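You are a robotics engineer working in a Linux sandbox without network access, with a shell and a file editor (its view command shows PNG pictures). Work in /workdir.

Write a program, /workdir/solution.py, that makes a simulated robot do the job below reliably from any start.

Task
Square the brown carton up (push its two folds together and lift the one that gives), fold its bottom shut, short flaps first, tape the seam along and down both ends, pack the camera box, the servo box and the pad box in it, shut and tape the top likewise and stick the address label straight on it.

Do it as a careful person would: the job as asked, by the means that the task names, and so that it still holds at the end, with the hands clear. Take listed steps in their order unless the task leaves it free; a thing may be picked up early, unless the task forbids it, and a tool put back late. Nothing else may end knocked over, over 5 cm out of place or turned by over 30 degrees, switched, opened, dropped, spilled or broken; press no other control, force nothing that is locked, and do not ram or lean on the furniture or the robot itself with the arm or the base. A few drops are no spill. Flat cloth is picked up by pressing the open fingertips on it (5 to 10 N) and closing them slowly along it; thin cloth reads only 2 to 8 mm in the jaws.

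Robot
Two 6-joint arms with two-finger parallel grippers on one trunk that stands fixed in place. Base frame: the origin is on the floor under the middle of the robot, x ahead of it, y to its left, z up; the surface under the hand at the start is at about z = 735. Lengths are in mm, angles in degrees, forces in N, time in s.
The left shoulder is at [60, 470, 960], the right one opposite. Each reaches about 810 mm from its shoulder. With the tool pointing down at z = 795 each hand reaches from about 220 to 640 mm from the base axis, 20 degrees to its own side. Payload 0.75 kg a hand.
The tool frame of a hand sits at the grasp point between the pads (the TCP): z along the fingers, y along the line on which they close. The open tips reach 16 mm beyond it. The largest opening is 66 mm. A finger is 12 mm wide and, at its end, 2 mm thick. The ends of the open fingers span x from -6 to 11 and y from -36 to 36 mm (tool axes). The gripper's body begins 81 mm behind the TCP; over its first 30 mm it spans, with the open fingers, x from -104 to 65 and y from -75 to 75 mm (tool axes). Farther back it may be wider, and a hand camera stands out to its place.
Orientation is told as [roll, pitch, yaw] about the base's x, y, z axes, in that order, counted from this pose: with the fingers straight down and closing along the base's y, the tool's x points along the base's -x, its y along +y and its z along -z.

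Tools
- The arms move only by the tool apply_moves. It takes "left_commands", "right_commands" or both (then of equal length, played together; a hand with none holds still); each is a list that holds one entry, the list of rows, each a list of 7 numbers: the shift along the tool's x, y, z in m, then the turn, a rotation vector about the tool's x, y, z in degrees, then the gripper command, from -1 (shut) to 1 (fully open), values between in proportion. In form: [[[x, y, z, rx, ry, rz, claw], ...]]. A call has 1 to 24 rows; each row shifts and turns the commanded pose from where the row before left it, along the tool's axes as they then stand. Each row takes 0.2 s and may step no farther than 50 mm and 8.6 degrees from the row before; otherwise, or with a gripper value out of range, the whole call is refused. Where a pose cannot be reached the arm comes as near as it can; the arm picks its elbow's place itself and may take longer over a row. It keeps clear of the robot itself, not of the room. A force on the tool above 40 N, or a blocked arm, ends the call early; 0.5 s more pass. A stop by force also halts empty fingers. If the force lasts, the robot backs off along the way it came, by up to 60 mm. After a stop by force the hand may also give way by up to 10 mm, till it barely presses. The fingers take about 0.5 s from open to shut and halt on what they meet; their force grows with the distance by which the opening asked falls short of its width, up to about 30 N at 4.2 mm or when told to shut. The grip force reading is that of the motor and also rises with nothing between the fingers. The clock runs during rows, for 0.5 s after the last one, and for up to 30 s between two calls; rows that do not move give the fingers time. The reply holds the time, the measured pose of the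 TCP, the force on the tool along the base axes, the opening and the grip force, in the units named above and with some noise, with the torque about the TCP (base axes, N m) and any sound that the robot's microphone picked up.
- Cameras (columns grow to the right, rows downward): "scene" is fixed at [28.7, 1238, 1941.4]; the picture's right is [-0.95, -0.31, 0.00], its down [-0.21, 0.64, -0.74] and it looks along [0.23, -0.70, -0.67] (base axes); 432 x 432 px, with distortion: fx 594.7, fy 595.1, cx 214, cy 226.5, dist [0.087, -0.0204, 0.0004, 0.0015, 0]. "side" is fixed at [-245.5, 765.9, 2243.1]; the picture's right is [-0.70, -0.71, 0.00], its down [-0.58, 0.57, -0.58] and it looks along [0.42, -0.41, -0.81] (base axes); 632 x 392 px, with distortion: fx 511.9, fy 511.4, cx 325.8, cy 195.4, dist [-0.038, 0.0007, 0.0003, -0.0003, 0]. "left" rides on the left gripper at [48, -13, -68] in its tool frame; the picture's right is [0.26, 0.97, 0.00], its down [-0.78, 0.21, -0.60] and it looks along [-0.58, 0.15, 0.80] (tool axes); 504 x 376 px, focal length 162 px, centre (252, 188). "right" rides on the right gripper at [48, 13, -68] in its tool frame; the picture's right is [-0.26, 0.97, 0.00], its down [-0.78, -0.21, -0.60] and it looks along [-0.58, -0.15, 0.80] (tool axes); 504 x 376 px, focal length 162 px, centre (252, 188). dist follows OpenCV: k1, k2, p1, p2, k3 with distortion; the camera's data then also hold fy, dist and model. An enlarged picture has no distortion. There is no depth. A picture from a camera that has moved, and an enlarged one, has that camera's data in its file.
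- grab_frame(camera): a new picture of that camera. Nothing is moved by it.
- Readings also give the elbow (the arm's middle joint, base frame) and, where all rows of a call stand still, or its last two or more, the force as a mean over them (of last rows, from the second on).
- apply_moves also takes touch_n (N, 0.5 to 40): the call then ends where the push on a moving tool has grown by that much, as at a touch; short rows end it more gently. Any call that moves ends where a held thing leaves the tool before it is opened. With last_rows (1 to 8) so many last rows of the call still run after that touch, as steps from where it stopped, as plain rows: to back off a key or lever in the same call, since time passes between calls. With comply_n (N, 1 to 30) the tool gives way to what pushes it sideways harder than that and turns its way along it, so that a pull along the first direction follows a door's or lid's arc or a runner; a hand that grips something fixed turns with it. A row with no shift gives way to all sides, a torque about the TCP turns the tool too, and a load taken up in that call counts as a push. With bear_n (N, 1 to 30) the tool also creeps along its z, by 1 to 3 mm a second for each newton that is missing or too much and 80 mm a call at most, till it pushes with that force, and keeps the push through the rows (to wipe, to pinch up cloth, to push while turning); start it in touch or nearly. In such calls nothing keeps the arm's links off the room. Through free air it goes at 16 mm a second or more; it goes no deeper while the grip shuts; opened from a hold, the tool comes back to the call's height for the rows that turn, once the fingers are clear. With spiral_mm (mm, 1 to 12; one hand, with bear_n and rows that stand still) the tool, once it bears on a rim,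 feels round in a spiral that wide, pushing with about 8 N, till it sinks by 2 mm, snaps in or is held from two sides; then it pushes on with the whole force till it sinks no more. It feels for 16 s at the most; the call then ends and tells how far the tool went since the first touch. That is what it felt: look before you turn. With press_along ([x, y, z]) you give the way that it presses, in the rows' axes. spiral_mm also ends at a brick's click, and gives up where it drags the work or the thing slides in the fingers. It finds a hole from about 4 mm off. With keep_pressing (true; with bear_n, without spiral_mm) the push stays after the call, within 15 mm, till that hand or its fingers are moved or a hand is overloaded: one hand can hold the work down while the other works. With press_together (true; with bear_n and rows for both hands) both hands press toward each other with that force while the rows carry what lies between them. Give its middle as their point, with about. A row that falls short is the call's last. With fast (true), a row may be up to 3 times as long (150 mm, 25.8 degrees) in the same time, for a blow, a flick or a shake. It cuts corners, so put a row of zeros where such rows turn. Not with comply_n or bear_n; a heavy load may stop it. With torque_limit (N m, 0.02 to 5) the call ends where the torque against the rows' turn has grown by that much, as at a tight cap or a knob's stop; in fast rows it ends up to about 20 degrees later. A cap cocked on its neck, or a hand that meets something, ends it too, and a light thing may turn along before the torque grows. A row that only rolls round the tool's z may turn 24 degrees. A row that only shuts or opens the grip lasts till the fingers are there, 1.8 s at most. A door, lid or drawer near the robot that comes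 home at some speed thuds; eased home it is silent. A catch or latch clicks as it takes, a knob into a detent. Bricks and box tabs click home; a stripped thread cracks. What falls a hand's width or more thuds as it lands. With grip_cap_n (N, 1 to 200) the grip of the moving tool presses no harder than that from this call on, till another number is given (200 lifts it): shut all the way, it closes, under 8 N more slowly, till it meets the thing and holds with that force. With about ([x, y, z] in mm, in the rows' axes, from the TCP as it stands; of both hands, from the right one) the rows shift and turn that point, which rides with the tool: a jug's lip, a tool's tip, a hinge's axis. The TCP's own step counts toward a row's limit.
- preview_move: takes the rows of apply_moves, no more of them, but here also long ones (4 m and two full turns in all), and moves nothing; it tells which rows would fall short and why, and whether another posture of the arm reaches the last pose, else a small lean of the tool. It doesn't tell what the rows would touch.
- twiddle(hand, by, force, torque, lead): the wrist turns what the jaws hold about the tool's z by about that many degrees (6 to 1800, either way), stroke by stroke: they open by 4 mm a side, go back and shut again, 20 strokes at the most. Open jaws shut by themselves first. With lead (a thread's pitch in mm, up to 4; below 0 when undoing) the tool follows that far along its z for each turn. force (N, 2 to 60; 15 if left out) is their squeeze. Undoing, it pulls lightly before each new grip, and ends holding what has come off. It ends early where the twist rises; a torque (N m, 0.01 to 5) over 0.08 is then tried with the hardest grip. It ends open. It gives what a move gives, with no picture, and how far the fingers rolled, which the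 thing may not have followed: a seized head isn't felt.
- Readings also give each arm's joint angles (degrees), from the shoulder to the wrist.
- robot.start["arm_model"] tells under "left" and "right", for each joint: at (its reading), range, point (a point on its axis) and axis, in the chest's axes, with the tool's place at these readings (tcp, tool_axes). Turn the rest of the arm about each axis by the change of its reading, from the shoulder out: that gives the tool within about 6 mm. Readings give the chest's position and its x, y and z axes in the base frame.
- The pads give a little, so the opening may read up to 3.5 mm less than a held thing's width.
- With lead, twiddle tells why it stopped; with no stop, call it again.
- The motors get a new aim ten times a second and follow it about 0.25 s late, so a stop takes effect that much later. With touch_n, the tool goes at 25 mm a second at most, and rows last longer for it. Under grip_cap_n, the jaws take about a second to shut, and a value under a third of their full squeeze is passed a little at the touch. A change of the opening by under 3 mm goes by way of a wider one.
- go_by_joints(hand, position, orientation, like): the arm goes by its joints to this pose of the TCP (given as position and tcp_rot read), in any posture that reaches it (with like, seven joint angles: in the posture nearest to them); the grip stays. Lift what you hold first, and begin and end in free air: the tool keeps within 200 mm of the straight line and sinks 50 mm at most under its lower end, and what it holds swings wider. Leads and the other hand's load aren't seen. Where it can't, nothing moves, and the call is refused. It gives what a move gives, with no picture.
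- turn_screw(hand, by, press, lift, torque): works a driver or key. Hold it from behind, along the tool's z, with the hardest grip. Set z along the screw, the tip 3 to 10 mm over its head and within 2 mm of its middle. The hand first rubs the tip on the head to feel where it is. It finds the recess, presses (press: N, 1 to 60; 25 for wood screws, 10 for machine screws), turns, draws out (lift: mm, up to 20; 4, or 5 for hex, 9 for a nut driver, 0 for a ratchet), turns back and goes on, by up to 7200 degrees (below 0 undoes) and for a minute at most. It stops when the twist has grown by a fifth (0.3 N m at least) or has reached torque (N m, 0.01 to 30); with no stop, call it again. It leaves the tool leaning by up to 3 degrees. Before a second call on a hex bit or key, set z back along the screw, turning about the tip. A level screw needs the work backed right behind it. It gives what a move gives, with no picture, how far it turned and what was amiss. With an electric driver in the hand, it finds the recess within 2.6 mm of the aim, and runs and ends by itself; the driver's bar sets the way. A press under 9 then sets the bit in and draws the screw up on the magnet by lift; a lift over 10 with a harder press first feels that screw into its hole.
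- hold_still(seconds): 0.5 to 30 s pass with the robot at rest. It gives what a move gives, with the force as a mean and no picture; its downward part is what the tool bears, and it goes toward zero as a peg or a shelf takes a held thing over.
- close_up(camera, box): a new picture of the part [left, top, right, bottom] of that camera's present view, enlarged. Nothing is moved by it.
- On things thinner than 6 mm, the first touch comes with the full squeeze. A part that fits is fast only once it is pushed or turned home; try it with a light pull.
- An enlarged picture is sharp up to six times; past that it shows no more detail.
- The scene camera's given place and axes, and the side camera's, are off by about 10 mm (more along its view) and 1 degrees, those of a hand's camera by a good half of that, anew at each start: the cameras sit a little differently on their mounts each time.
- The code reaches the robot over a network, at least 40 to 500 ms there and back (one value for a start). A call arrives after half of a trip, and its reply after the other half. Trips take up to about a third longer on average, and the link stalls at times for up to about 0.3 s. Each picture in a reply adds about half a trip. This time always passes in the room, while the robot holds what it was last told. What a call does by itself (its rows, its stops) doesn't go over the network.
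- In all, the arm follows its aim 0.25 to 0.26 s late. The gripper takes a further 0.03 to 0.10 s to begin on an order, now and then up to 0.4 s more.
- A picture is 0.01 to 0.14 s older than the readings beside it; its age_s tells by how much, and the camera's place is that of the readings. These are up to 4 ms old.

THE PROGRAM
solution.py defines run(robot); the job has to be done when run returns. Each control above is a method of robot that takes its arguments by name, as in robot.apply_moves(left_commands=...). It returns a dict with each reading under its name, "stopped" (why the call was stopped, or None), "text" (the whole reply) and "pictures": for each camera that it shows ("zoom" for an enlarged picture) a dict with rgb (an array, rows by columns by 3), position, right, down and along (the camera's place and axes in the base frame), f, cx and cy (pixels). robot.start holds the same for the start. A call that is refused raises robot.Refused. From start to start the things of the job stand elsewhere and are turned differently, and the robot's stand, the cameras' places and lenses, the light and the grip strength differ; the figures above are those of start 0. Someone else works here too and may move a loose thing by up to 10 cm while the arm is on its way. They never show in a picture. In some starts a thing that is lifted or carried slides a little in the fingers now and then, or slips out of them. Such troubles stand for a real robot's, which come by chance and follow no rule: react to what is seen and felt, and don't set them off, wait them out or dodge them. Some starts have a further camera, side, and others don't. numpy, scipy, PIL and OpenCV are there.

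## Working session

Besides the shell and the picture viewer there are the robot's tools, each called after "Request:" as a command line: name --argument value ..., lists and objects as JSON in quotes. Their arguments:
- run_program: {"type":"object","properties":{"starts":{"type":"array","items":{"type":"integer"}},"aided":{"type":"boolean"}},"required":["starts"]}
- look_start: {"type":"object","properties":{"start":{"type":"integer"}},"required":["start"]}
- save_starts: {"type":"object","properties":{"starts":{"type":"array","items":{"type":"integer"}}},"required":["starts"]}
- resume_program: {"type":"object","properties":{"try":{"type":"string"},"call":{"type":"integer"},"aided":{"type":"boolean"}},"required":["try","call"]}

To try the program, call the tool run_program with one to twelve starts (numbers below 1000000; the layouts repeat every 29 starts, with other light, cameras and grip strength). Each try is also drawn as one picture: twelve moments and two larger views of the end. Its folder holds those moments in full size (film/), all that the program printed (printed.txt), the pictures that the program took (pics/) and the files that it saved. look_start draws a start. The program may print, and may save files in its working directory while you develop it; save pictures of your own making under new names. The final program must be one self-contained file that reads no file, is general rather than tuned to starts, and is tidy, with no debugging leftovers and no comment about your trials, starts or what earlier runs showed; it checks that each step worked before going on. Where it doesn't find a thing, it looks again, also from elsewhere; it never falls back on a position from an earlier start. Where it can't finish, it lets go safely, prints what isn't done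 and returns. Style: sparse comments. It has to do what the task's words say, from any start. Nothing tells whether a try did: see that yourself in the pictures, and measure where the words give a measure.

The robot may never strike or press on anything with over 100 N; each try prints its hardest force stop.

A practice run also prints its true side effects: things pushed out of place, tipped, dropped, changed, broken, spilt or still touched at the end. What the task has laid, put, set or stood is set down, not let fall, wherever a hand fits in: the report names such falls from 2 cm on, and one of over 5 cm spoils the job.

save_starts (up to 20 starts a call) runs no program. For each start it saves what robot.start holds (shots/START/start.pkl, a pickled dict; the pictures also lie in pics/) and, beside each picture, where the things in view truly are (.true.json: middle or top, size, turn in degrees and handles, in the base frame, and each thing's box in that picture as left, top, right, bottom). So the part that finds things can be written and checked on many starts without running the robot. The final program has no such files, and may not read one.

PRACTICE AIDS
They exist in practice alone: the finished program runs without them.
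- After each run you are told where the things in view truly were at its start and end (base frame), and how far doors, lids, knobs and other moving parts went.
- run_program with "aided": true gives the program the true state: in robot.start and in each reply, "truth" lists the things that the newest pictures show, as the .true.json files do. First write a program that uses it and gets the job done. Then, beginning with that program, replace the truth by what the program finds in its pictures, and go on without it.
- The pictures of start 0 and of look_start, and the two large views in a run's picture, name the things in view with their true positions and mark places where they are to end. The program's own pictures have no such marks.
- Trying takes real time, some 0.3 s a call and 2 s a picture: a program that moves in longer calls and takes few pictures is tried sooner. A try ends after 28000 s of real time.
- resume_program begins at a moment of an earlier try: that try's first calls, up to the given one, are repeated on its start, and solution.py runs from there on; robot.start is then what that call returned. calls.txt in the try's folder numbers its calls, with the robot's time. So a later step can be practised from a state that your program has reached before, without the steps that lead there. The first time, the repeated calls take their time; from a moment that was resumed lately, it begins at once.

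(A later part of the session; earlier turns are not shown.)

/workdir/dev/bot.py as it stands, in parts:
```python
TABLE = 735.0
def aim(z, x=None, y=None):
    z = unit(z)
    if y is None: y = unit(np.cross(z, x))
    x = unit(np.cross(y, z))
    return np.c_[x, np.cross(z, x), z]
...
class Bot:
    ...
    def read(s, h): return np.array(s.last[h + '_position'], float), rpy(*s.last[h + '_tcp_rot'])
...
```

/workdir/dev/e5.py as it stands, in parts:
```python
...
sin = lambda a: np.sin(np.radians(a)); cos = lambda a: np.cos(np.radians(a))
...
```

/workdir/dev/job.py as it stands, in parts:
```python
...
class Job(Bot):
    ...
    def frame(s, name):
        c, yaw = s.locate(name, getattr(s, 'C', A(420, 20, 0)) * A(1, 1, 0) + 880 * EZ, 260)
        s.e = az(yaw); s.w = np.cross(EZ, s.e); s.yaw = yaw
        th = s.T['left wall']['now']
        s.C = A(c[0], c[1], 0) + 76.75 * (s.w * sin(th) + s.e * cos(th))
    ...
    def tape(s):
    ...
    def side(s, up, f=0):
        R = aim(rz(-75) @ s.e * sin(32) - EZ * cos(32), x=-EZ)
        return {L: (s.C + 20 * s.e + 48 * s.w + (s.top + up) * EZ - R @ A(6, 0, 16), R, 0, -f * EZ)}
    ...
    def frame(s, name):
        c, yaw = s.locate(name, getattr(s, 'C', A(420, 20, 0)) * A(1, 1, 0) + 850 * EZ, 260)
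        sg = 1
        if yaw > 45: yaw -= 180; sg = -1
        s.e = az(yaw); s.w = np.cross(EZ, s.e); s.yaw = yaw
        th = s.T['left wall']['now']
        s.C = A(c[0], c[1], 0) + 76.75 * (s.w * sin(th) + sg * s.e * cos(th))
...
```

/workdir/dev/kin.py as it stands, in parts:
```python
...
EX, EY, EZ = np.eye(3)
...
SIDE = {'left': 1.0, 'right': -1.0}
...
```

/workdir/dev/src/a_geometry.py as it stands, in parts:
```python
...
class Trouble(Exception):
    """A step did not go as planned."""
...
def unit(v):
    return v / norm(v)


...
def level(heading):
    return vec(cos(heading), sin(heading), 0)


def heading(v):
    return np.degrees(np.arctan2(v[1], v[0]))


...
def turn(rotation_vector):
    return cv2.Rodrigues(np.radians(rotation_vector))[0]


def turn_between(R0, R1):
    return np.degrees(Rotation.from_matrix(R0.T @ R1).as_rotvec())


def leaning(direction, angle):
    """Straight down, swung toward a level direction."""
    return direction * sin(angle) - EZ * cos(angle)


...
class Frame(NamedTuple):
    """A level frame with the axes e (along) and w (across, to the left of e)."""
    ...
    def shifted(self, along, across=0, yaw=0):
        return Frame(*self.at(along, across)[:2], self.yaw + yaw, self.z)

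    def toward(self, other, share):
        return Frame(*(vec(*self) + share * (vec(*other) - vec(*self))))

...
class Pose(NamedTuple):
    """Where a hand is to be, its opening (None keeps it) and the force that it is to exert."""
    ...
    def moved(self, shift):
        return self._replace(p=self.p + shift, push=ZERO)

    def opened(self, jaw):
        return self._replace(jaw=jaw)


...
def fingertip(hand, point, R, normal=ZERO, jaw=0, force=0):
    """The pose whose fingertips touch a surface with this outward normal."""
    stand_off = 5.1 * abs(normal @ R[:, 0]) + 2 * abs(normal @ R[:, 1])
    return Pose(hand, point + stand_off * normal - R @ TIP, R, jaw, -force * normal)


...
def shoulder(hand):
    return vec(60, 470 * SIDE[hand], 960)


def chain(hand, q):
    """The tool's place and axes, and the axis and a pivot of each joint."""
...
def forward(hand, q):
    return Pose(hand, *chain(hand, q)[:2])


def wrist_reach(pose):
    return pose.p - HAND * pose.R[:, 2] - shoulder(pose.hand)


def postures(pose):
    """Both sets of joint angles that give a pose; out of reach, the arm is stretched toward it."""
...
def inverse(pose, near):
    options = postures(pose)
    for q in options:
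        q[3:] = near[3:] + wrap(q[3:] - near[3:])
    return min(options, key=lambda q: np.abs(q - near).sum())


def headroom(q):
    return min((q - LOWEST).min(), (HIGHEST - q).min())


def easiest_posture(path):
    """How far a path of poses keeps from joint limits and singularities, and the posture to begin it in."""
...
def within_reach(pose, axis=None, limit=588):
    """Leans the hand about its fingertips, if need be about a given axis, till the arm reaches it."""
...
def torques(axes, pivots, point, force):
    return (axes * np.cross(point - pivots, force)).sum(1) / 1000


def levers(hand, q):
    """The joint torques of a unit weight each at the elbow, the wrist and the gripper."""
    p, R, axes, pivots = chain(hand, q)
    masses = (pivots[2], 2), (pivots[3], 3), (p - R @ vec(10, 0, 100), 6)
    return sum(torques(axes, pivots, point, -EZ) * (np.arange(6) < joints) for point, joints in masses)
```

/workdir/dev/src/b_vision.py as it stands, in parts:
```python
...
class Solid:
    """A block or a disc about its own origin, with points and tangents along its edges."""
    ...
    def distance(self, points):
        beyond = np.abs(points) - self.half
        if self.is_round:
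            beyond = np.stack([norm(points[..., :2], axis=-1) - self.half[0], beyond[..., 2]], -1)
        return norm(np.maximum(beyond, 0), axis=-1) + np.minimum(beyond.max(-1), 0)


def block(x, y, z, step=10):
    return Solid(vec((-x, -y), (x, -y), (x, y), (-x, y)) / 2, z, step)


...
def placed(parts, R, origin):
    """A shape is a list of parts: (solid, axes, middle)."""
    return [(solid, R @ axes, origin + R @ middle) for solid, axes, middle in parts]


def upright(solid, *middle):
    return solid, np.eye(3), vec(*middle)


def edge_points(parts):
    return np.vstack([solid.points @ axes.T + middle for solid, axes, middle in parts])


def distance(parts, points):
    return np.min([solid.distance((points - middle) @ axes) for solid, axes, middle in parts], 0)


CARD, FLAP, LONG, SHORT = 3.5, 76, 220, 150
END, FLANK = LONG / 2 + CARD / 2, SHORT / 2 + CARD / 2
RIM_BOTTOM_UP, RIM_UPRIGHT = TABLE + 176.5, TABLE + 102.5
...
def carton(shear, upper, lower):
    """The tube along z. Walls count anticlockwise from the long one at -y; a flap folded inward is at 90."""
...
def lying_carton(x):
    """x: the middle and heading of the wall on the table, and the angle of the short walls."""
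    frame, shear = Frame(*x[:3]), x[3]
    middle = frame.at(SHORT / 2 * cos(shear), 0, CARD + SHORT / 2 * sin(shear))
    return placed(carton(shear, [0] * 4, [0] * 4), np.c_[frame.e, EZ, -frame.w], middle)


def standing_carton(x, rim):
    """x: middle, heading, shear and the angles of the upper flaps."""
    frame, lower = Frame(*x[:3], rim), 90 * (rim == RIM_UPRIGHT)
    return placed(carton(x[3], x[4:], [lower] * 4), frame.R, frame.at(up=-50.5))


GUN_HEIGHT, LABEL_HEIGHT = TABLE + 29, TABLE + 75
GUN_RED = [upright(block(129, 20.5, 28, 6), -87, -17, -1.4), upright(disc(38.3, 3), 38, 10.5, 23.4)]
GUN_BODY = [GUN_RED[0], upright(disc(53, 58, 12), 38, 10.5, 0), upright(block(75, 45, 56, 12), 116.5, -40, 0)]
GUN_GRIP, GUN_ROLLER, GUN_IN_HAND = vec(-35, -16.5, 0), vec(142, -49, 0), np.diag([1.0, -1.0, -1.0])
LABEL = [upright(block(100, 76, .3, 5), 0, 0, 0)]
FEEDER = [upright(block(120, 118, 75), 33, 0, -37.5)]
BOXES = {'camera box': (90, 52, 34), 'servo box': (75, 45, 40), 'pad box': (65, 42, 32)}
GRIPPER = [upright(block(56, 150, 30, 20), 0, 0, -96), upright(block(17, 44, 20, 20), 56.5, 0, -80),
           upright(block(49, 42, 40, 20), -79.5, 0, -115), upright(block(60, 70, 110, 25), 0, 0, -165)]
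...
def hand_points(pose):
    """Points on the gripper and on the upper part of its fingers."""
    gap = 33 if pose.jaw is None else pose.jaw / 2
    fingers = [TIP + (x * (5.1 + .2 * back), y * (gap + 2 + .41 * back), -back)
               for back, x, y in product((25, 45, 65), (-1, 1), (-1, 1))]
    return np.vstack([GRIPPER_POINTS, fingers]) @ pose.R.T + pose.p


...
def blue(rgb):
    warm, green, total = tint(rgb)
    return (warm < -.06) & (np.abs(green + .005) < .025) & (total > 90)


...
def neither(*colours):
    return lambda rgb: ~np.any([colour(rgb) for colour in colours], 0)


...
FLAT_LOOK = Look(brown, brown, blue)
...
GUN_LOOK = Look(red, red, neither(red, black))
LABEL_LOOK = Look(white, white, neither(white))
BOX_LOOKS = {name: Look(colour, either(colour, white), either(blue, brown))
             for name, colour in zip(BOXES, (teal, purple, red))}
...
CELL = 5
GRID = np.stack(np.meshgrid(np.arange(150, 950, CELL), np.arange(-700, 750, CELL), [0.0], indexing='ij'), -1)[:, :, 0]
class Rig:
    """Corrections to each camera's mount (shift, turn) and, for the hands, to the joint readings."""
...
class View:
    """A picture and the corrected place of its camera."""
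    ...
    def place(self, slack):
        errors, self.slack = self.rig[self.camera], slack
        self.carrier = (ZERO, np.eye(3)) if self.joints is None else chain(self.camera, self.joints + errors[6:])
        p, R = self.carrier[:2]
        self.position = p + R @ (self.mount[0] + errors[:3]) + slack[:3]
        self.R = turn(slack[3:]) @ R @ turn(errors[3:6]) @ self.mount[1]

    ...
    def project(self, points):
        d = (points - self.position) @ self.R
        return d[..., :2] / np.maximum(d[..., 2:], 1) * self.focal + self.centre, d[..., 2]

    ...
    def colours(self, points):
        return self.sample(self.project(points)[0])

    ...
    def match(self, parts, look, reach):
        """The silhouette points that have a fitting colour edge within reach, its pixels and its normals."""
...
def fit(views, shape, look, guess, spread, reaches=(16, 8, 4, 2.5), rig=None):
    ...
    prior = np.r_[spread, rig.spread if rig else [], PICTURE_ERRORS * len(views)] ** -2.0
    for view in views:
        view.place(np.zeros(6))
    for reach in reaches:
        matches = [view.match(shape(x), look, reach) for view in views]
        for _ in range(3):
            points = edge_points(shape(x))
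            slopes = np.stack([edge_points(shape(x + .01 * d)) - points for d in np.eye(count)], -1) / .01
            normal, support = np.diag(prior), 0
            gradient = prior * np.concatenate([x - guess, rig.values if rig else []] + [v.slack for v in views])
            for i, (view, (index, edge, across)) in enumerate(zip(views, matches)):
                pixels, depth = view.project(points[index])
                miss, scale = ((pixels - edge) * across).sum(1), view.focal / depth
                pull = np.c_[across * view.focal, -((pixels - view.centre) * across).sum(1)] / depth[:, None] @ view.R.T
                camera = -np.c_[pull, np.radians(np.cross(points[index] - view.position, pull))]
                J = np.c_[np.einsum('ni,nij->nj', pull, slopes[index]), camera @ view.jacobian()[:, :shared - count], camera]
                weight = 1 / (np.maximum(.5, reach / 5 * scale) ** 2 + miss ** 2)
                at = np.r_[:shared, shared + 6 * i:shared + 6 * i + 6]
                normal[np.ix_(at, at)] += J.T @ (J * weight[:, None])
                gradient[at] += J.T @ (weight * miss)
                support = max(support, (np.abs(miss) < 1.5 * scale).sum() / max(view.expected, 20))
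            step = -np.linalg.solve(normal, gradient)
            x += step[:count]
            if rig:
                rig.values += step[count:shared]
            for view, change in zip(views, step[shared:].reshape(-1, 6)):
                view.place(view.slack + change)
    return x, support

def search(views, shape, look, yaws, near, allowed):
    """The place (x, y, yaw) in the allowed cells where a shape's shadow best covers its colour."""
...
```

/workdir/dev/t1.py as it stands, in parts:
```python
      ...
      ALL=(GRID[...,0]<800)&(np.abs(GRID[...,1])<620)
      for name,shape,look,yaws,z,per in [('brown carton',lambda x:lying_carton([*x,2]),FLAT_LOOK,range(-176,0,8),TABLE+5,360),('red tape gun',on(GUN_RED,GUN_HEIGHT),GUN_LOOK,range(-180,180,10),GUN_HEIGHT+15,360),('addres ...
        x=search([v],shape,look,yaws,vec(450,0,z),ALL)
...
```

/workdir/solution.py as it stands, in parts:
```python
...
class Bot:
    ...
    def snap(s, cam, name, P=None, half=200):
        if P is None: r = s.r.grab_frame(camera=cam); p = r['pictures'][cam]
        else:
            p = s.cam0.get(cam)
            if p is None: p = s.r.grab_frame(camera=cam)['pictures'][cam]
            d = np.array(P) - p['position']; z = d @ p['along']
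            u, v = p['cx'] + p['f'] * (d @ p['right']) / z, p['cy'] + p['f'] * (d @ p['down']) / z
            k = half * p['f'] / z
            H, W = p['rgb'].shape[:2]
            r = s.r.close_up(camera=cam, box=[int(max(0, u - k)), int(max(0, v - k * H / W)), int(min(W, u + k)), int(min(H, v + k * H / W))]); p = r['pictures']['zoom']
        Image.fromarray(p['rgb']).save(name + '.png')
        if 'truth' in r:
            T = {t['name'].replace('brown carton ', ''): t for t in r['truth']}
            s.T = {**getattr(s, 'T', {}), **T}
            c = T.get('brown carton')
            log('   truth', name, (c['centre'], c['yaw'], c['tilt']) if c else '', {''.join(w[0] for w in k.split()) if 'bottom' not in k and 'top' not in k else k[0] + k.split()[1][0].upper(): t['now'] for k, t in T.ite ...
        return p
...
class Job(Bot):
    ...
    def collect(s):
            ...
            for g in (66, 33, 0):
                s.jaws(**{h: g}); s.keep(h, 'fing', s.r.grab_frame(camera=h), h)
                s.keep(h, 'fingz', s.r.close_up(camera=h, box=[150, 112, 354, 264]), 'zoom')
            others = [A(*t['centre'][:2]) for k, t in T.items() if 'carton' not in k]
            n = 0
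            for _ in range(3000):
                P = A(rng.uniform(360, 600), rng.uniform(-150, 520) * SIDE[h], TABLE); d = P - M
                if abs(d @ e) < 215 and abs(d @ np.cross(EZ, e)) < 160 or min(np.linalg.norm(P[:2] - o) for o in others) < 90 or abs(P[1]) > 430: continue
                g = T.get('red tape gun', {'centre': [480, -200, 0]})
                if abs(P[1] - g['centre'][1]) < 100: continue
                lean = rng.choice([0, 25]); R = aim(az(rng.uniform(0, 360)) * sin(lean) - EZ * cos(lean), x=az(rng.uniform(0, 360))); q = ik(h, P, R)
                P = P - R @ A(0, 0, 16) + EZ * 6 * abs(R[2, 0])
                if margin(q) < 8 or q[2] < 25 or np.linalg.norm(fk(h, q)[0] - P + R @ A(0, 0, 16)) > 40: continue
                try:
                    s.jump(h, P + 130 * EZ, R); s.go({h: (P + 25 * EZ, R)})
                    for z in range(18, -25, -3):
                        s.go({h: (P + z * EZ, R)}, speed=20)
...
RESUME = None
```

```bash
cd /workdir/dev/src
python3 - <<'E'
s=open('b_vision.py').read()
s=s.replace("""    Returns them with the share of the outline that the best view confirms.\"\"\"""","""    Returns them with the share of the outline that each view confirms.\"\"\"""")
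s=s.replace("normal, support = np.diag(prior), 0","normal, support = np.diag(prior), np.zeros(len(views))")
s=s.replace("support = max(support, (np.abs(miss) < 1.5 * scale).sum() / max(view.expected, 20))","support[i] = (np.abs(miss) < 2 * scale).sum() / max(view.expected, 20)")
s=s.replace('''    """Points on the gripper and on the upper part of its fingers."""
''','')
s=s.replace("product((25, 45, 65), (-1, 1), (-1, 1))","product((0, 20, 40, 60), (-1, 1), (-1, 1))")
open('b_vision.py','w').write(s)
E
cat > c_motion.py <<'E'
# ---------------------------------------------------------------- motion

GIVE = vec(.35, .28, .12, .8, .3, 4)  # degrees per N m
DETOURS = (12, 0), (25, 0), (12, 25), (25, 25), (25, 50), (40, 50)


def claw(opening):
    return float(np.clip(opening / 33 - 1, -1, 1))


def between(q0, q1, step):
    count = int(np.abs(q1 - q0).max() / step) + 1
    return [q0 + t * (q1 - q0) for t in np.arange(1, count + 1) / count]


class Arm:
    """Turns true joint angles into commands that allow for the joints' offsets, sag and friction."""

    def __init__(self, hand, rig):
        self.hand, self.rig = hand, rig
        self.jaw, self.weight, self.contact = 66, 0, TIP
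        self.way = np.zeros(6)

    def restart(self, q, command):
        self.q, self.command, self.trim, self.push = q, command, np.zeros(6), ZERO

    @property
    def goal(self):
        return forward(self.hand, self.q)._replace(jaw=self.jaw, push=self.push)

    def solve(self, pose, near):
        q = inverse(pose, near)
        if headroom(q) < 0 or norm(forward(self.hand, q).p - pose.p) > 2:
            raise Trouble(f'the {self.hand} hand cannot reach {pose.p.round()}')
        return q

    def corrected(self):
        p, R, axes, pivots = chain(self.hand, self.q)
        own, load = levers(self.hand, self.q), torques(axes, pivots, p + 60 * R[:, 0], -self.weight * EZ)
        sag = own * vec(0, 1.05, .5, 5, 3, 0) + vec(.04, .2, .1, 0, -.08, .1) + GIVE * load
        friction = vec(.22, .4 + .75 * abs(own[1]) + .13 * abs(load[1]), .5, .22, .32, .3)
        lead = GIVE * torques(axes, pivots, p + R @ self.contact, self.push)
        q = self.q - self.rig[self.hand][6:] - sag + friction * self.way + self.trim + lead
        return np.clip(q, LOWEST + .3, HIGHEST - .3)

    def row(self, q, jaw, push):
        self.way = np.clip(self.way + (q - self.q) / .15, -1, 1)
        self.trim *= np.exp(-np.abs(q - self.q) / 10)
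        self.q, self.jaw, self.push = q, jaw, push
        was, to = self.command, forward(self.hand, self.corrected())
        shift, swing = was.R.T @ (to.p - was.p), turn_between(was.R, to.R)
        shift, swing = shift / max(1, norm(shift) / 49.5), swing / max(1, norm(swing) / 8.55)
        self.command = Pose(self.hand, was.p + was.R @ shift, was.R @ turn(swing))
        return [*(shift / 1000).tolist(), *swing.tolist(), claw(jaw)]


class Body:
    """The robot's arms and cameras."""

    def __init__(self, robot):
        self.robot, self.reply, self.heard = robot, robot.start, []
        pictures = robot.start['pictures']
        self.rig = Rig(dict.fromkeys([*SIDE, *pictures]))
        self.fixed = [View(self.rig, camera, pictures[camera]) for camera in pictures if camera not in SIDE]
        self.arms = {hand: Arm(hand, self.rig) for hand in SIDE}
        self.restart()

    def call(self, control, **arguments):
        try:
            reply = getattr(self.robot, control)(**arguments)
        except self.robot.Refused as refusal:
            raise Trouble(str(refusal))
        self.reply = {**self.reply, **reply}
        for sounds in re.findall(r'heard: (.*)', reply['text']):
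            self.heard += re.findall(r'\w+', sounds)
        return reply

    def reading(self, hand):
        R = Rotation.from_euler('xyz', self.reply[hand + '_tcp_rot'], degrees=True).as_matrix() @ DOWN
        return Pose(hand, vec(*self.reply[hand + '_position']), R)

    def read_joints(self, hand):
        return inverse(self.reading(hand), np.delete(vec(*self.reply[hand + '_joint angles']), 2))

    def joints(self, hand):
        return self.read_joints(hand) + self.rig[hand][6:]

    def pose(self, hand):
        return forward(hand, self.joints(hand))

    def opening(self, hand):
        return self.reply[hand + '_opening']

    def restart(self):
        for hand, arm in self.arms.items():
            arm.restart(self.joints(hand), self.reading(hand))

    def check(self, hands):
        if self.reply['stopped']:
            self.restart()
            raise Trouble(self.reply['stopped'])
        for hand in hands:
            if norm(self.pose(hand).p - self.arms[hand].goal.p) > 35:
                raise Trouble(f'the {hand} hand is held back')

    def send(self, tracks):
        for i in range(0, max(map(len, tracks.values())), 24):
            self.call('apply_moves', **{hand + '_commands': [[self.arms[hand].row(*step) for step in track[i:i + 24]]]
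                                        for hand, track in tracks.items()})
            self.check(tracks)

    def go(self, *legs, speed=150):
        """Moves in straight lines; a leg is one pose, or a list of one for each hand."""
        legs = [[leg] if isinstance(leg, Pose) else leg for leg in legs]
        now = {pose.hand: self.arms[pose.hand].goal for leg in legs for pose in leg}
        joints, tracks = {hand: self.arms[hand].q for hand in now}, {hand: [] for hand in now}
        for leg in legs:
            to = {**now, **{pose.hand: pose.opened(now[pose.hand].jaw) if pose.jaw is None else pose for pose in leg}}
            swing = {hand: turn_between(now[hand].R, to[hand].R) for hand in now}
            count = 1 + int(max(max(norm(to[hand].p - was.p) / (.2 * speed), norm(swing[hand]) / min(7, speed / 12),
                                    norm(to[hand].push - was.push) / 4) for hand, was in now.items()))
            for t in np.arange(1, count + 1) / count:
                poses = [Pose(hand, was.p + t * (to[hand].p - was.p), was.R @ turn(t * swing[hand])) for hand, was in now.items()]
                solved = {pose.hand: self.arms[pose.hand].solve(pose, joints[pose.hand]) for pose in poses}
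                rows = 1 + int(max(np.abs(solved[hand] - joints[hand]).max() for hand in now) / 10)
                for (hand, was), k in product(now.items(), np.arange(1, rows + 1) / rows):
                    push = was.push + t * (to[hand].push - was.push)
                    tracks[hand].append((joints[hand] + k * (solved[hand] - joints[hand]), to[hand].jaw, push))
                joints = solved
            now = to
        self.send(tracks)

    def swing(self, hand, *stops):
        """Moves by the joints through postures, smoothly enough for a load."""
        track = [self.arms[hand].q]
        for q in stops:
            poses = [forward(hand, track[-1] + t * (q - track[-1])) for t in np.linspace(0, 1, 9)]
            rows = 8 * max(max(norm(a.p - b.p) / 40, norm(turn_between(a.R, b.R)) / 7.5) for a, b in zip(poses, poses[1:]))
            track += between(track[-1], q, min(10, np.abs(q - track[-1]).max() / (rows + 1) + .01))
        self.send({hand: [(q, self.arms[hand].jaw, ZERO) for q in track[1:]]})

    def jump(self, hand, q):
        arm = self.arms[hand]
        was = dict(vars(arm))
        arm.way = np.sign(q - self.joints(hand))
        arm.restart(q, None)
        like = arm.corrected()
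        arm.command = forward(hand, like)
        angles = Rotation.from_matrix(arm.command.R @ DOWN).as_euler('xyz', degrees=True)
        try:
            self.call('go_by_joints', hand=hand, position=arm.command.p.tolist(), orientation=angles.tolist(),
                      like=np.insert(like, 2, 0).tolist())
        except Trouble:
            vars(arm).update(was)
            raise
        self.check([hand])

    def travel(self, hand, goal, gap):
        """Moves the empty hand to a posture, by a detour where the direct way passes too near to things."""
        arm, other = self.arms[hand], self.arms[OTHER[hand]].goal
        start, other_hand = arm.q, placed(GRIPPER, other.R, other.p)

        def room(joints):
            points = np.vstack([hand_points(forward(hand, q).opened(arm.jaw)) for q in joints])
            return min(gap(points).min(), distance(other_hand, points).min() - 15, points[:, 2].min() - TABLE)

        routes = [[goal]] + [[q - vec(out, lift, 0, 0, 0, 0) for q in (start, goal)] + [goal] for lift, out in DETOURS]
        wanted, rated = min(30, .8 * room([start, goal]) - 2), []
        for route in routes:
            rated.append((room([q for a, b in zip([start] + route, route) for q in between(a, b, 4)]), route))
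            if rated[-1][0] >= wanted:
                break
        for stop in max(rated, key=lambda r: r[0])[1]:
            if np.abs(stop - arm.q).max() > .5:
                for q in between(arm.q, stop, 100):
                    self.jump(hand, q)

    def settle(self, *hands):
        """Trims away what the free hands lack of their goals."""
        for _ in range(3):
            off = [hand for hand in hands if norm(self.pose(hand).p - self.arms[hand].goal.p) > 1.2]
            if not off:
                return
            for hand in off:
                arm, lack = self.arms[hand], self.arms[hand].q - self.joints(hand)
                lack *= np.abs(lack) > .1
                arm.trim += .8 * lack
                arm.way = np.where(lack * arm.way < 0, .4 * arm.way + .6 * np.sign(lack), arm.way)
            self.send({hand: [(self.arms[hand].q, self.arms[hand].jaw, ZERO)] for hand in off})

    def jaws(self, hand, opening):
        arm = self.arms[hand]
        self.send({hand: [(arm.q, opening, arm.push)] * 4})
        return self.opening(hand)

    def wait(self, seconds):
        self.call('hold_still', seconds=seconds)

    def view(self, hand):
        picture = self.call('grab_frame', camera=hand)['pictures'][hand]
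        return View(self.rig, hand, picture, self.read_joints(hand))

    def look(self, point, radius, hands=SIDE):
        """Views from the hands, and of the place from each fixed camera that has it in its picture."""
        views = [self.view(hand) for hand in hands]
        for wide in self.fixed:
            wide.place(np.zeros(6))
            pixel, depth = wide.project(point)
            low, high = (np.clip(pixel + k * radius * wide.focal / depth, 0, wide.size) for k in (-1, 1))
            if (high - low).min() > 30:
                zoom = self.call('close_up', camera=wide.camera, box=[int(v) for v in (*low, *high)])
                views.append(View(self.rig, wide.camera, zoom['pictures']['zoom']))
        return views


E
cat > d_poses.py <<'E'
# ---------------------------------------------------------------- the bench

class Kind(NamedTuple):
    """A loose thing: the parts it is known by, its bulk, the height of its origin and the hand on its side."""
    parts: list
    bulk: list
    z: float
    look: Look
    yaws: range
    hand: str


def box_kind(name, size):
    parts = [upright(block(*size, 5), 0, 0, 0)]
    return Kind(parts, parts, TABLE + size[2] / 2, BOX_LOOKS[name], range(0, 180, 12), LEFT)


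FLAT = placed(lying_carton((0, 0, 0, 2)), np.eye(3), -(TABLE + 5) * EZ)
KINDS = {'carton': Kind(FLAT, [upright(block(377, 253, 12, 25), 75, 0, 1)], TABLE + 5, FLAT_LOOK, range(-176, 0, 8), LEFT),
         'tape gun': Kind(GUN_RED, GUN_BODY, GUN_HEIGHT, GUN_LOOK, range(-180, 180, 10), RIGHT),
         'label': Kind(LABEL, FEEDER, LABEL_HEIGHT, LABEL_LOOK, range(-90, 90, 10), RIGHT),
         **{name: box_kind(name, size) for name, size in BOXES.items()}}


def put(parts, frame):
    return placed(parts, frame.R, frame.at())


class Bench:
    """The room that things take up. Till it is mapped, the table counts as full."""

    def __init__(self):
        self.field, self.edge = None, None
        self.bulk = {'robot': [upright(block(370, 1200, 100, 100), 0, 0, 783)],
                     'unknown': [upright(block(800, 1500, 90, 100), 600, 0, 780),
                                 upright(block(400, 1500, 300, 100), 790, 0, 880)]}

    def map(self, views):
        """Where no view shows the table and no known thing lies, something stands that rises away from its foot."""
        del self.bulk['unknown']
        table = GRID + TABLE * EZ
        votes = sum(blue(view.colours(table)) * (1 if view.camera in SIDE else 2) for view in views)
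        ahead = np.abs(GRID[0, :, 1]) < 450
        self.edge = GRID[((votes > 1)[:, ahead].mean(1) > .25).argmax(), 0, 0]
        taken = (votes < 2) & (self.gap(table + 15 * EZ) > 25) & (GRID[..., 0] > self.edge + 20)
        taken = ndimage.binary_opening(taken, iterations=2, border_value=1)
        height = taken * np.minimum(25 + 2 * CELL * ndimage.distance_transform_edt(taken), 280)
        self.field = ndimage.distance_transform_edt(height[::2, ::2, None] <= np.arange(0, 400, 2 * CELL), 2 * CELL)

    def gap(self, points, *ignored):
        gaps = distance([part for name, parts in self.bulk.items() if name not in ignored for part in parts], points)
        if self.field is None:
            return gaps
        cells = np.moveaxis(points - GRID[0, 0] - TABLE * EZ, -1, 0) / (2 * CELL)
        return np.minimum(gaps, ndimage.map_coordinates(self.field, cells, order=1, mode='nearest') - CELL)


# ---------------------------------------------------------------- poses

def resting(hand):
    return Pose(hand, vec(330, 320 * SIDE[hand], 1040), aim(vec(.05, -.76 * SIDE[hand], -.65), -EX))


def lookout(hand, x=340, y=340):
    return Pose(hand, vec(x, y * SIDE[hand], 1020), aim(leaning(EX, 15), -EX))


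def calibration_postures(hand, target, gap):
    """Postures of wide variety that look at the target, each followed by the one nearest to it."""
    random, found = np.random.default_rng(0), []
    while len(found) < 12:
        p = vec(random.uniform(280, 520), target[1] + SIDE[hand] * random.uniform(-120, 380), random.uniform(880, 1030))
        z = unit(target - p + vec(*random.normal(0, 50, 2), 0))
        pose = Pose(hand, p, aim(z, level(random.uniform(0, 360))))
        q = postures(pose)[int(random.random() < .3)]
        if z[2] < -.35 and min(headroom(q), abs(q[4]) - 4, q[2] - 20) > 10 and gap(hand_points(pose)).min() > 25:
            found.append(q)
    ordered = [postures(lookout(hand))[0]]
    while found:
        ordered.append(found.pop(int(np.argmin([norm(q - ordered[-1]) for q in found]))))
    return ordered[1:]


def pressing(hand, point, force=0, jaw=0):
    """Fingertips on a level surface, the hand leaning toward its shoulder."""
    away = level(heading(point - shoulder(hand)))
    R = within_reach(fingertip(hand, point, aim(leaning(away, 10), -away)), limit=575).R
    return fingertip(hand, point, R, EZ, jaw, force)


def dragging(flat, up, force=0):
    return [pressing(hand, flat.at(along, 0, 8 + up), force) for hand, along in ((LEFT, -60), (RIGHT, 190))]


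def stopping(flat, hand, angle, inward=0):
    """The fingertip that keeps the carton from sliding; it climbs as the wall next to it rises."""
    share = np.clip((angle - 40) / 45, 0, 1)
    R = aim(leaning(flat.e, 25 + 18 * share), -flat.w * SIDE[hand])
    along = inward - LONG / 2 + 30 * share * cos(angle) / sin(angle)
    return fingertip(hand, flat.at(along, 0, 1.5 + 30 * share), R, EZ)


def lifting(flat, hand, angle, off=0):
    """The fingertip under the wall that ends in the fold that gives."""
    radial, normal = flat.e * cos(angle) + EZ * sin(angle), flat.e * sin(angle) - EZ * cos(angle)
    R = aim(leaning(-flat.e, 30 + 35 * np.clip((angle - 45) / 90, 0, 1)), flat.e)
    return fingertip(hand, flat.at(LONG / 2 + 5, 0, CARD) + 140 * radial + (CARD + off) * normal, R, normal)


def clamping(middle, roll, gap, force=0):
    """Both open hands against the short walls, rolled about the carton's length."""
    poses = []
    for hand in SIDE:
        inward = middle.e * SIDE[hand]
        R = turn(roll * middle.e) @ aim(leaning(inward, 55), EZ)
        poses.append(fingertip(hand, middle.at() - (LONG / 2 + CARD + gap) * inward, R, -inward, 66, force))
    return poses


def tucking(rim, inside, up):
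    """Both hands at the short flaps, so far inside of their hinges and above them."""
    poses = []
    for hand in SIDE:
        inward = rim.e * SIDE[hand]
        point = rim.at(0, -8 * (rim.z == RIM_UPRIGHT), up - CARD) - (END - inside) * inward
        poses.append(within_reach(fingertip(hand, point, aim(leaning(inward, 12), -rim.w)), rim.e, 590))
    return poses


def on_long_flap(rim, hand, R, angle, radius, face):
    """A fingertip on the outer (1) or inner (-1) face of the long flap on the hand's side."""
    inward = -rim.w * SIDE[hand]
    radial, normal = inward * sin(angle) + EZ * cos(angle), face * (EZ * sin(angle) - inward * cos(angle))
    return fingertip(hand, rim.at() - FLANK * inward + radius * radial + 2 * normal, R, normal)


def folding(rim, angle, radius=55):
    return [on_long_flap(rim, LEFT, aim(leaning(level(rim.yaw - 40), 50), -EZ), angle, radius, 1),
            on_long_flap(rim, RIGHT, aim(leaning(level(rim.yaw + 70), 30), EZ), angle, radius, 1)]


def spreading(rim, angle, radius=52):
    return [on_long_flap(rim, hand, aim(leaning(-rim.w * SIDE[hand], 10), level(rim.yaw + x)), angle, radius, -1)
            for hand, x in ((LEFT, -90), (RIGHT, 105))]


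def pinching(rim, up, jaw):
    """The left hand at the top edge of the upright long flap on its side."""
    return Pose(LEFT, rim.at(-60, FLANK, 56.5 + up), aim(leaning(rim.e, 50), -EZ), jaw)


def flipping(middle, roll, tilt, gap, force=0):
    """The left fingertips as a pivot on one long wall, the open right hand turning the other."""
    w, reach = middle.w, SHORT / 2 + CARD + gap
    pivot = aim(leaning(level(middle.yaw - 65), 54), -middle.e)
    crank = turn((roll + 20) * w) @ aim(leaning(w, 90 - tilt), EZ)
    return [fingertip(LEFT, middle.at(0, reach), pivot, w, 0, force),
            fingertip(RIGHT, middle.at(0, -reach), crank, -w, 66, force)]


def on_top(rim, along, across, up):
    return rim.at(along, across, CARD / 2 + up)


def holding(rim, up, force=0):
    """The open left hand on both long flaps."""
    return fingertip(LEFT, on_top(rim, -45, 0, up), aim(leaning(level(rim.yaw - 10), 27), -EZ), EZ, 66, force)


def steadying(rim, up, force=0):
    """The left fingertips on the top, beside the tape."""
    return fingertip(LEFT, on_top(rim, 20, 48, up), aim(leaning(level(rim.yaw - 75), 32), -EZ), EZ, 0, force)


class Grip(NamedTuple):
    """A held thing's axes and origin in the tool's frame."""
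    R: np.ndarray
    p: np.ndarray

    def pose(self, hand, R, origin, jaw=None):
        """The hand's pose that gives the thing these axes and this origin."""
        tool = R @ self.R.T
        return Pose(hand, origin - tool @ self.p, tool, jaw)

    def slid(self, x, z, pitch, twist=0):
        R = turn(vec(0, pitch, twist))
        return Grip(R @ self.R, R @ self.p + vec(x, 0, z))


GUN_GRIPPED = Grip(GUN_IN_HAND, -GUN_IN_HAND @ GUN_GRIP)
GUN_WEIGHT = 4.2
WRIST_OVER = vec(25, -5, 105, -25, 10, -20)


def rolling(rim, grip, along, up, lean, push=ZERO, twist=0):
    """The gun upright with its roller's axis at a place over the seam; twist makes up for the pads' give."""
    ahead = rim.e * sin(lean) - EZ * cos(lean)
    R = np.c_[ahead, np.cross(ahead, rim.w), -rim.w]
    pose = grip.pose(RIGHT, R, on_top(rim, along, 0, up) - R @ GUN_ROLLER)
    return pose._replace(R=turn(-twist * rim.w) @ pose.R, push=push)


def carried_points(pose, grip, parts):
    return edge_points(placed(placed(parts, *grip), pose.R, pose.p))


# Along and across the carton, and the hand's lean away from the nearer wall.
SEATS = {'camera box': (31, 10, 0), 'servo box': (-30, -36.5, 10), 'pad box': (-30, 41.5, -10)}
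FLOOR = TABLE + 2 * CARD


def box_grips(name, height):
    lean = turn(SEATS[name][2] * EY)
    tools = [lean @ DOWN @ turn(roll * EZ) for roll in (0, 180)]
    return [Grip(tool.T, -tool.T @ vec(0, 0, height / 2 + 1)) for tool in tools]


def packing(rim, name, grip, height):
    """From over the carton's side down to the box's seat."""
    along, across, _ = SEATS[name]
    seat = FLOOR + height / 2 + .5 - rim.z
    places = (-15, 120, 105), (-10, 0, 95), (.4 * along, .6 * across, seat + 62), (along, across, seat + 46), (along, across, seat)
    return [within_reach(grip.pose(LEFT, turn((rim.yaw + 90) * EZ), rim.at(*place)), limit=594) for place in places]


def label_pinch(edge, roll, along, up, jaw=None):
    """The right hand at the near edge of a label, its jaws above and below it."""
    ahead = leaning(edge.e, 58)
    R = aim(ahead * cos(40) + edge.w * sin(40), edge.w) @ turn(roll * EZ)
    return fingertip(RIGHT, edge.at(along, 0, up), R, jaw=jaw)


def dabbing(rim, along, across, up, force=0):
    return fingertip(LEFT, on_top(rim, along, across, up), aim(leaning(level(rim.yaw - 70), 30), -EZ), EZ, 0, force)


E
```

```text
(no output)
```

```bash
cd /workdir/dev/src
python3 - <<'E'
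s=open('d_poses.py').read()
s=s.replace("-(TABLE + 5) * EZ)","-TABLE * EZ)").replace("75, 0, 1)], TABLE + 5,","75, 0, 6)], TABLE,")
s=s.replace("on_top(rim, 20, 48, up)","on_top(rim, 28, 48, up)")
open('d_poses.py','w').write(s)
E
cat > e_plan.py <<'E'
# ---------------------------------------------------------------- planning

def lack(value, wanted):
    return np.maximum(wanted - value, 0)


def overreach(poses, limit=588):
    return max(lack(limit, norm(wrist_reach(pose))) for pose in poses)


def gripping(gun, up=0):
    return GUN_GRIPPED.pose(RIGHT, gun.R, gun.at(up=up), 45)


def plan_station(bench, gun):
    """Where the carton is to stand for taping and packing, and where the gun is to rest beside it."""
    loose = 'carton', 'tape gun', *BOXES
    nudges = [Frame(*(gun.at() + far * level(way))[:2], gun.yaw + yaw, gun.z)
              for far, way, yaw in product((22, 36), (-90, -60, -30), (0, -12))]
    rests = [(0, gun)] + [(6 + lack(bench.gap(edge_points(put(GUN_BODY, rest)), *loose).min(), 10), rest) for rest in nudges]
    needs = [np.vstack([hand_points(gripping(rest)), edge_points(put(GUN_BODY, rest))]) for _, rest in rests]
    envelope, plans = [upright(block(LONG + 2 * CARD, SHORT + 2 * CARD, 220, 100), 0, 0, -70)], []
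    for x, y, yaw in product(range(380, 451, 10), range(-40, 61, 10), (-28, -34, -40, -46)):
        high, low = Frame(x, y, yaw, RIM_BOTTOM_UP), Frame(x, y, yaw, RIM_UPRIGHT)
        near_end = [rolling(rim, GUN_GRIPPED, -128, -30, 62) for rim in (high, low)]
        far_end = rolling(low, GUN_GRIPPED, 150, -42, -30)
        load = max(levers(RIGHT, postures(pose)[0])[1] for pose in (*near_end, far_end))
        swept = np.vstack([carried_points(far_end, GUN_GRIPPED, GUN_BODY), hand_points(far_end)])
        cost = (400 * lack(1.25, load) + .3 * overreach([Pose(LEFT, low.at(31, 10, -60), DOWN)], 594)
                + lack(x - END * cos(yaw), bench.edge) + lack(bench.gap(swept, *loose).min(), 15)
                + .1 * abs(yaw + 34) + .01 * abs(x - 410))
        plans += [(cost + extra + lack(distance(put(envelope, high), points).min(), 15), high, rest)
                  for (extra, rest), points in zip(rests, needs)]
    return min(plans)[1:]


def squaring_poses(flat):
    middle = flat._replace(z=TABLE + CARD + SHORT / 2)
    return ([stopping(flat, LEFT, 25, -15), stopping(flat, LEFT, 90), lifting(flat, RIGHT, 3).moved(32 * flat.e)]
            + [lifting(flat, RIGHT, angle) for angle in (3, 45, 90, 140)] + clamping(middle, 30, 0))


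def flat_sweep(flat, goal):
    return [part for t in (0, .33, .67, 1) for part in put(KINDS['carton'].bulk, flat.toward(goal, t))]


def plan_flat(bench, flat):
    """Where the flat carton can be squared; its present place, if that will do."""
    boxes, plans = [part for name in BOXES for part in bench.bulk[name]], []
    for goal in [flat] + [Frame(*place) for place in product(range(370, 471, 20), range(30, 241, 15), (-98, -90, -80))]:
        poses = squaring_poses(goal)
        outline = edge_points(flat_sweep(flat, goal)[1:])
        hands = np.vstack([hand_points(pose) for pose in poses[:4]])
        cost = (overreach(poses, 585) + lack(goal.x, bench.edge + 95) + lack(10, abs(goal.yaw + 90) - 8)
                + lack(bench.gap(outline, 'carton', 'robot', *BOXES).min(), 12)
                + lack(bench.gap(hands, 'carton', *BOXES).min(), 12)
                + .15 * lack(distance(boxes, np.vstack([outline, hands])).min(), 15)
                + 3 * (goal != flat) + .02 * norm(goal.at() - flat.at()))
        plans.append((cost, goal))
    return min(plans)[1]


def plan_box(bench, name, place, station, keep_out):
    """The nearest place for a box that is out of the way, in easy reach and can be slid to."""
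    solid = bench.bulk[name][0][0]
    radius, outline = norm(solid.half[:2]), edge_points(put([upright(solid, 0, 0, 0)], place))[::4] - place.at()
    shifts = np.array([ZERO] + [far * level(way) for far, way in product(range(25, 201, 15), range(0, 360, 12))])
    goals = place.at() + shifts
    reach = norm((goals - shoulder(LEFT))[:, :2], axis=1)
    room = [bench.gap((place.at() + t * shifts)[:, None] + outline, name).min(1) for t in (0, .25, .5, .75, 1)]
    cost = (lack(580, reach) + lack(reach, 250) + lack(goals[:, 0], bench.edge + radius)
            + lack(norm((goals - station.at())[:, :2], axis=1), 235)
            + 3 * lack(np.min(room[1:], 0), min(8, room[0][0])))
    if keep_out:
        cost += lack(distance(keep_out, goals[:, None] + outline).min(1), 12)
    cost[1:] += 4 + .04 * norm(shifts[1:], axis=1) + .4 * lack(room[-1][1:], 30) + .3 * lack(555, reach[1:])
    return Frame(*goals[cost.argmin()][:2], place.yaw, place.z)


E
cat > f_job.py <<'E'
# ---------------------------------------------------------------- the job

MIDDLE = vec(480, 0, TABLE)
OPEN, TUCKED, SPRUNG, SHUT = (0, 0, 0, 0), (0, 86, 0, 86), (50, 88, 50, 88), (90, 90, 90, 90)
SPREAD, SPREAD_TUCKED = (-48, 0, -48, 0), (-48, 86, -48, 86)


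class Workplace(Body):
    """Finds things and gets about between them."""

    def __init__(self, robot):
        super().__init__(robot)
        self.bench, self.places = Bench(), {}
        self.carton, self.shear, self.flaps = None, 2, OPEN

    def approach(self, *path):
        """Brings a hand to the first pose of a path, in the posture that suits all of it."""
        hand, jaw = path[0].hand, 66 if path[0].jaw is None else path[0].jaw
        if jaw < self.arms[hand].jaw:
            self.jaws(hand, jaw)
        self.travel(hand, easiest_posture(path)[1], self.bench.gap)
        if jaw > self.arms[hand].jaw:
            self.jaws(hand, jaw)

    def approach_both(self, *legs):
        for path in zip(*legs):
            self.approach(*path)

    def rest(self, *hands):
        for hand in hands or SIDE:
            self.approach(resting(hand))

    def note(self, name, place):
        self.places[name] = place
        self.bench.bulk[name] = put(KINDS[name].bulk, place)
        return place

    def spot(self, name, views, guess=None):
        """A thing's place, near the guess or else anywhere; None if the views do not show it."""
        kind = KINDS[name]

        def shape(x):
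            return put(kind.parts, Frame(*x, kind.z))

        if guess is None:
            allowed = self.bench.gap(GRID + (kind.z + 5) * EZ, name, 'unknown') > 5
            guess = search(views, shape, kind.look, kind.yaws, vec(*MIDDLE[:2], kind.z), allowed)
            allowed &= norm(GRID[..., :2] - guess[:2], axis=-1) < 60
            guess = search(views, shape, kind.look, kind.yaws, vec(*guess[:2], kind.z), allowed)
        x, support = fit(views, shape, kind.look, guess[:3], (15, 15, 10))
        within = np.vstack([.6 * solid.points @ axes.T + middle for solid, axes, middle in shape(x)])
        if any(share > .5 and kind.look.colour(view.colours(within)).mean() > .15 for view, share in zip(views, support)):
            return Frame(*x, kind.z)

    def find(self, name, views=None):
        """Looks where the thing was last seen, then all over the table, then from other places."""
        hand, known = KINDS[name].hand, self.places.get(name)
        place = known and self.spot(name, self.look(known.at(), 320 if name == 'carton' else 190, [hand]), known)
        place = place or self.spot(name, views or self.look(MIDDLE, 750, [hand]))
        for x, y in (340, 340), (300, 500), (440, 200), (300, 150), (480, 440):
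            if not place:
                self.approach(lookout(hand, x, y))
                place = self.spot(name, self.look(MIDDLE, 750, [hand]))
        if not place:
            raise Trouble(f'the {name} is nowhere to be seen')
        return self.note(name, place)

    def come_near(self, name, path_to):
        """Hovers at a thing till it is seen to be still there; path_to gives the hand's poses for a place."""
        for _ in range(4):
            place = self.places[name]
            path = path_to(place)
            self.approach(*path)
            if self.find(name).near(place, 10, 8) and norm(self.arms[path[0].hand].goal.p - path[0].p) < 5:
                return self.places[name]
        raise Trouble(f'the {name} does not stay put')

    def fit_carton(self, shape, guesses, spread, height):
        """The best fit from the guesses at the carton's state, searching for its place if it has strayed."""
        place = self.carton[:3]
        for hands_aside in (False, True):
            views = self.look(self.carton._replace(z=height).at(), 300)
            if hands_aside:
                near = self.carton._replace(z=height).at()
                place = search(views[2:] or views, lambda x: shape(vec(*x, *guesses[0])), CARTON_LOOK,
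                               self.carton.yaw + np.arange(-60, 61, 10), near, norm(GRID - near * (1, 1, 0), axis=-1) < 160)
            fits = [fit(views, shape, CARTON_LOOK, (*place, *guess), spread, (28, 16, 8, 4, 2.5)) for guess in guesses]
            x, support = max(fits, key=lambda f: f[1].sum())
            if np.sort(support)[-2:].mean() > .35:
                self.bench.bulk['carton'] = shape(x)
                return x
            for hand in SIDE:
                self.approach(lookout(hand, 300, 440) if not hands_aside else resting(hand))
        raise Trouble('the carton is not as it should be')

    def locate_lying(self, *shears):
        x = self.fit_carton(lying_carton, [[shear] for shear in shears], (20, 20, 8, 15), TABLE + 70)
        self.carton, self.shear = Frame(*x[:3]), x[3]
        return self.carton

    def locate(self, *states):
        """The standing carton's rim; states are the flap angles that it may have."""
        rim = self.carton.z
        x = self.fit_carton(lambda x: standing_carton(x, rim), [(90, *flaps) for flaps in states or [self.flaps]],
                            (15, 15, 6, 1.5, 8, 8, 8, 8), rim - 40)
        self.carton, self.flaps = Frame(*x[:3], rim), x[4:]
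        return self.carton

    def in_hand(self, hand, parts, look, grip):
        """How a held thing has slid in the fingers: along them, across them and in pitch."""
        view, tool = self.view(hand), self.pose(hand)
        look = look._replace(outside=neither(look.inside, black))
        x, support = fit([view], lambda x: placed(placed(parts, *grip.slid(*x)), tool.R, tool.p), look,
                         (0, 0, 0, 0), (6, 3, 6, 3), (12, 8, 4, 2, 1))
        return x[:3] if support[0] > .25 else ZERO


class Job(Workplace):
    def __init__(self, robot):
        super().__init__(robot)
        self.station = self.gun_rest = self.flat_goal = None
        self.held = {}
        self.overfold = 139

    def attempt(self, step, *arguments):
        for tries_left in (2, 1, 0):
            try:
                return step(*arguments)
            except Trouble:
                self.let_go()
                if not tries_left:
                    raise

    def let_go(self):
        """Backs both hands off, sets down what they hold and parks them."""
        for hand, arm in self.arms.items():
            now = arm.goal
            for retreat in (self.go, within_reach(now.moved(45 * EZ - 25 * now.R[:, 2]))), (self.put_back, hand), (self.rest, hand):
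                try:
                    retreat[0](retreat[1])
                except Trouble:
                    pass

    def put_back(self, hand):
        name, grip = self.held.get(hand, (None, None))
        if name and self.opening(hand) > 12:
            if name == 'tape gun':
                self.put_gun()
            else:
                place = self.places[name]
                over, down = (grip.pose(hand, place.R, place.at(up=up)) for up in (190, 0))
                self.go(within_reach(over), down.moved(20 * EZ))
                self.go(down, speed=30)
                self.jaws(hand, 66)
                self.go(down.moved(80 * EZ))
        self.held.pop(hand, None)
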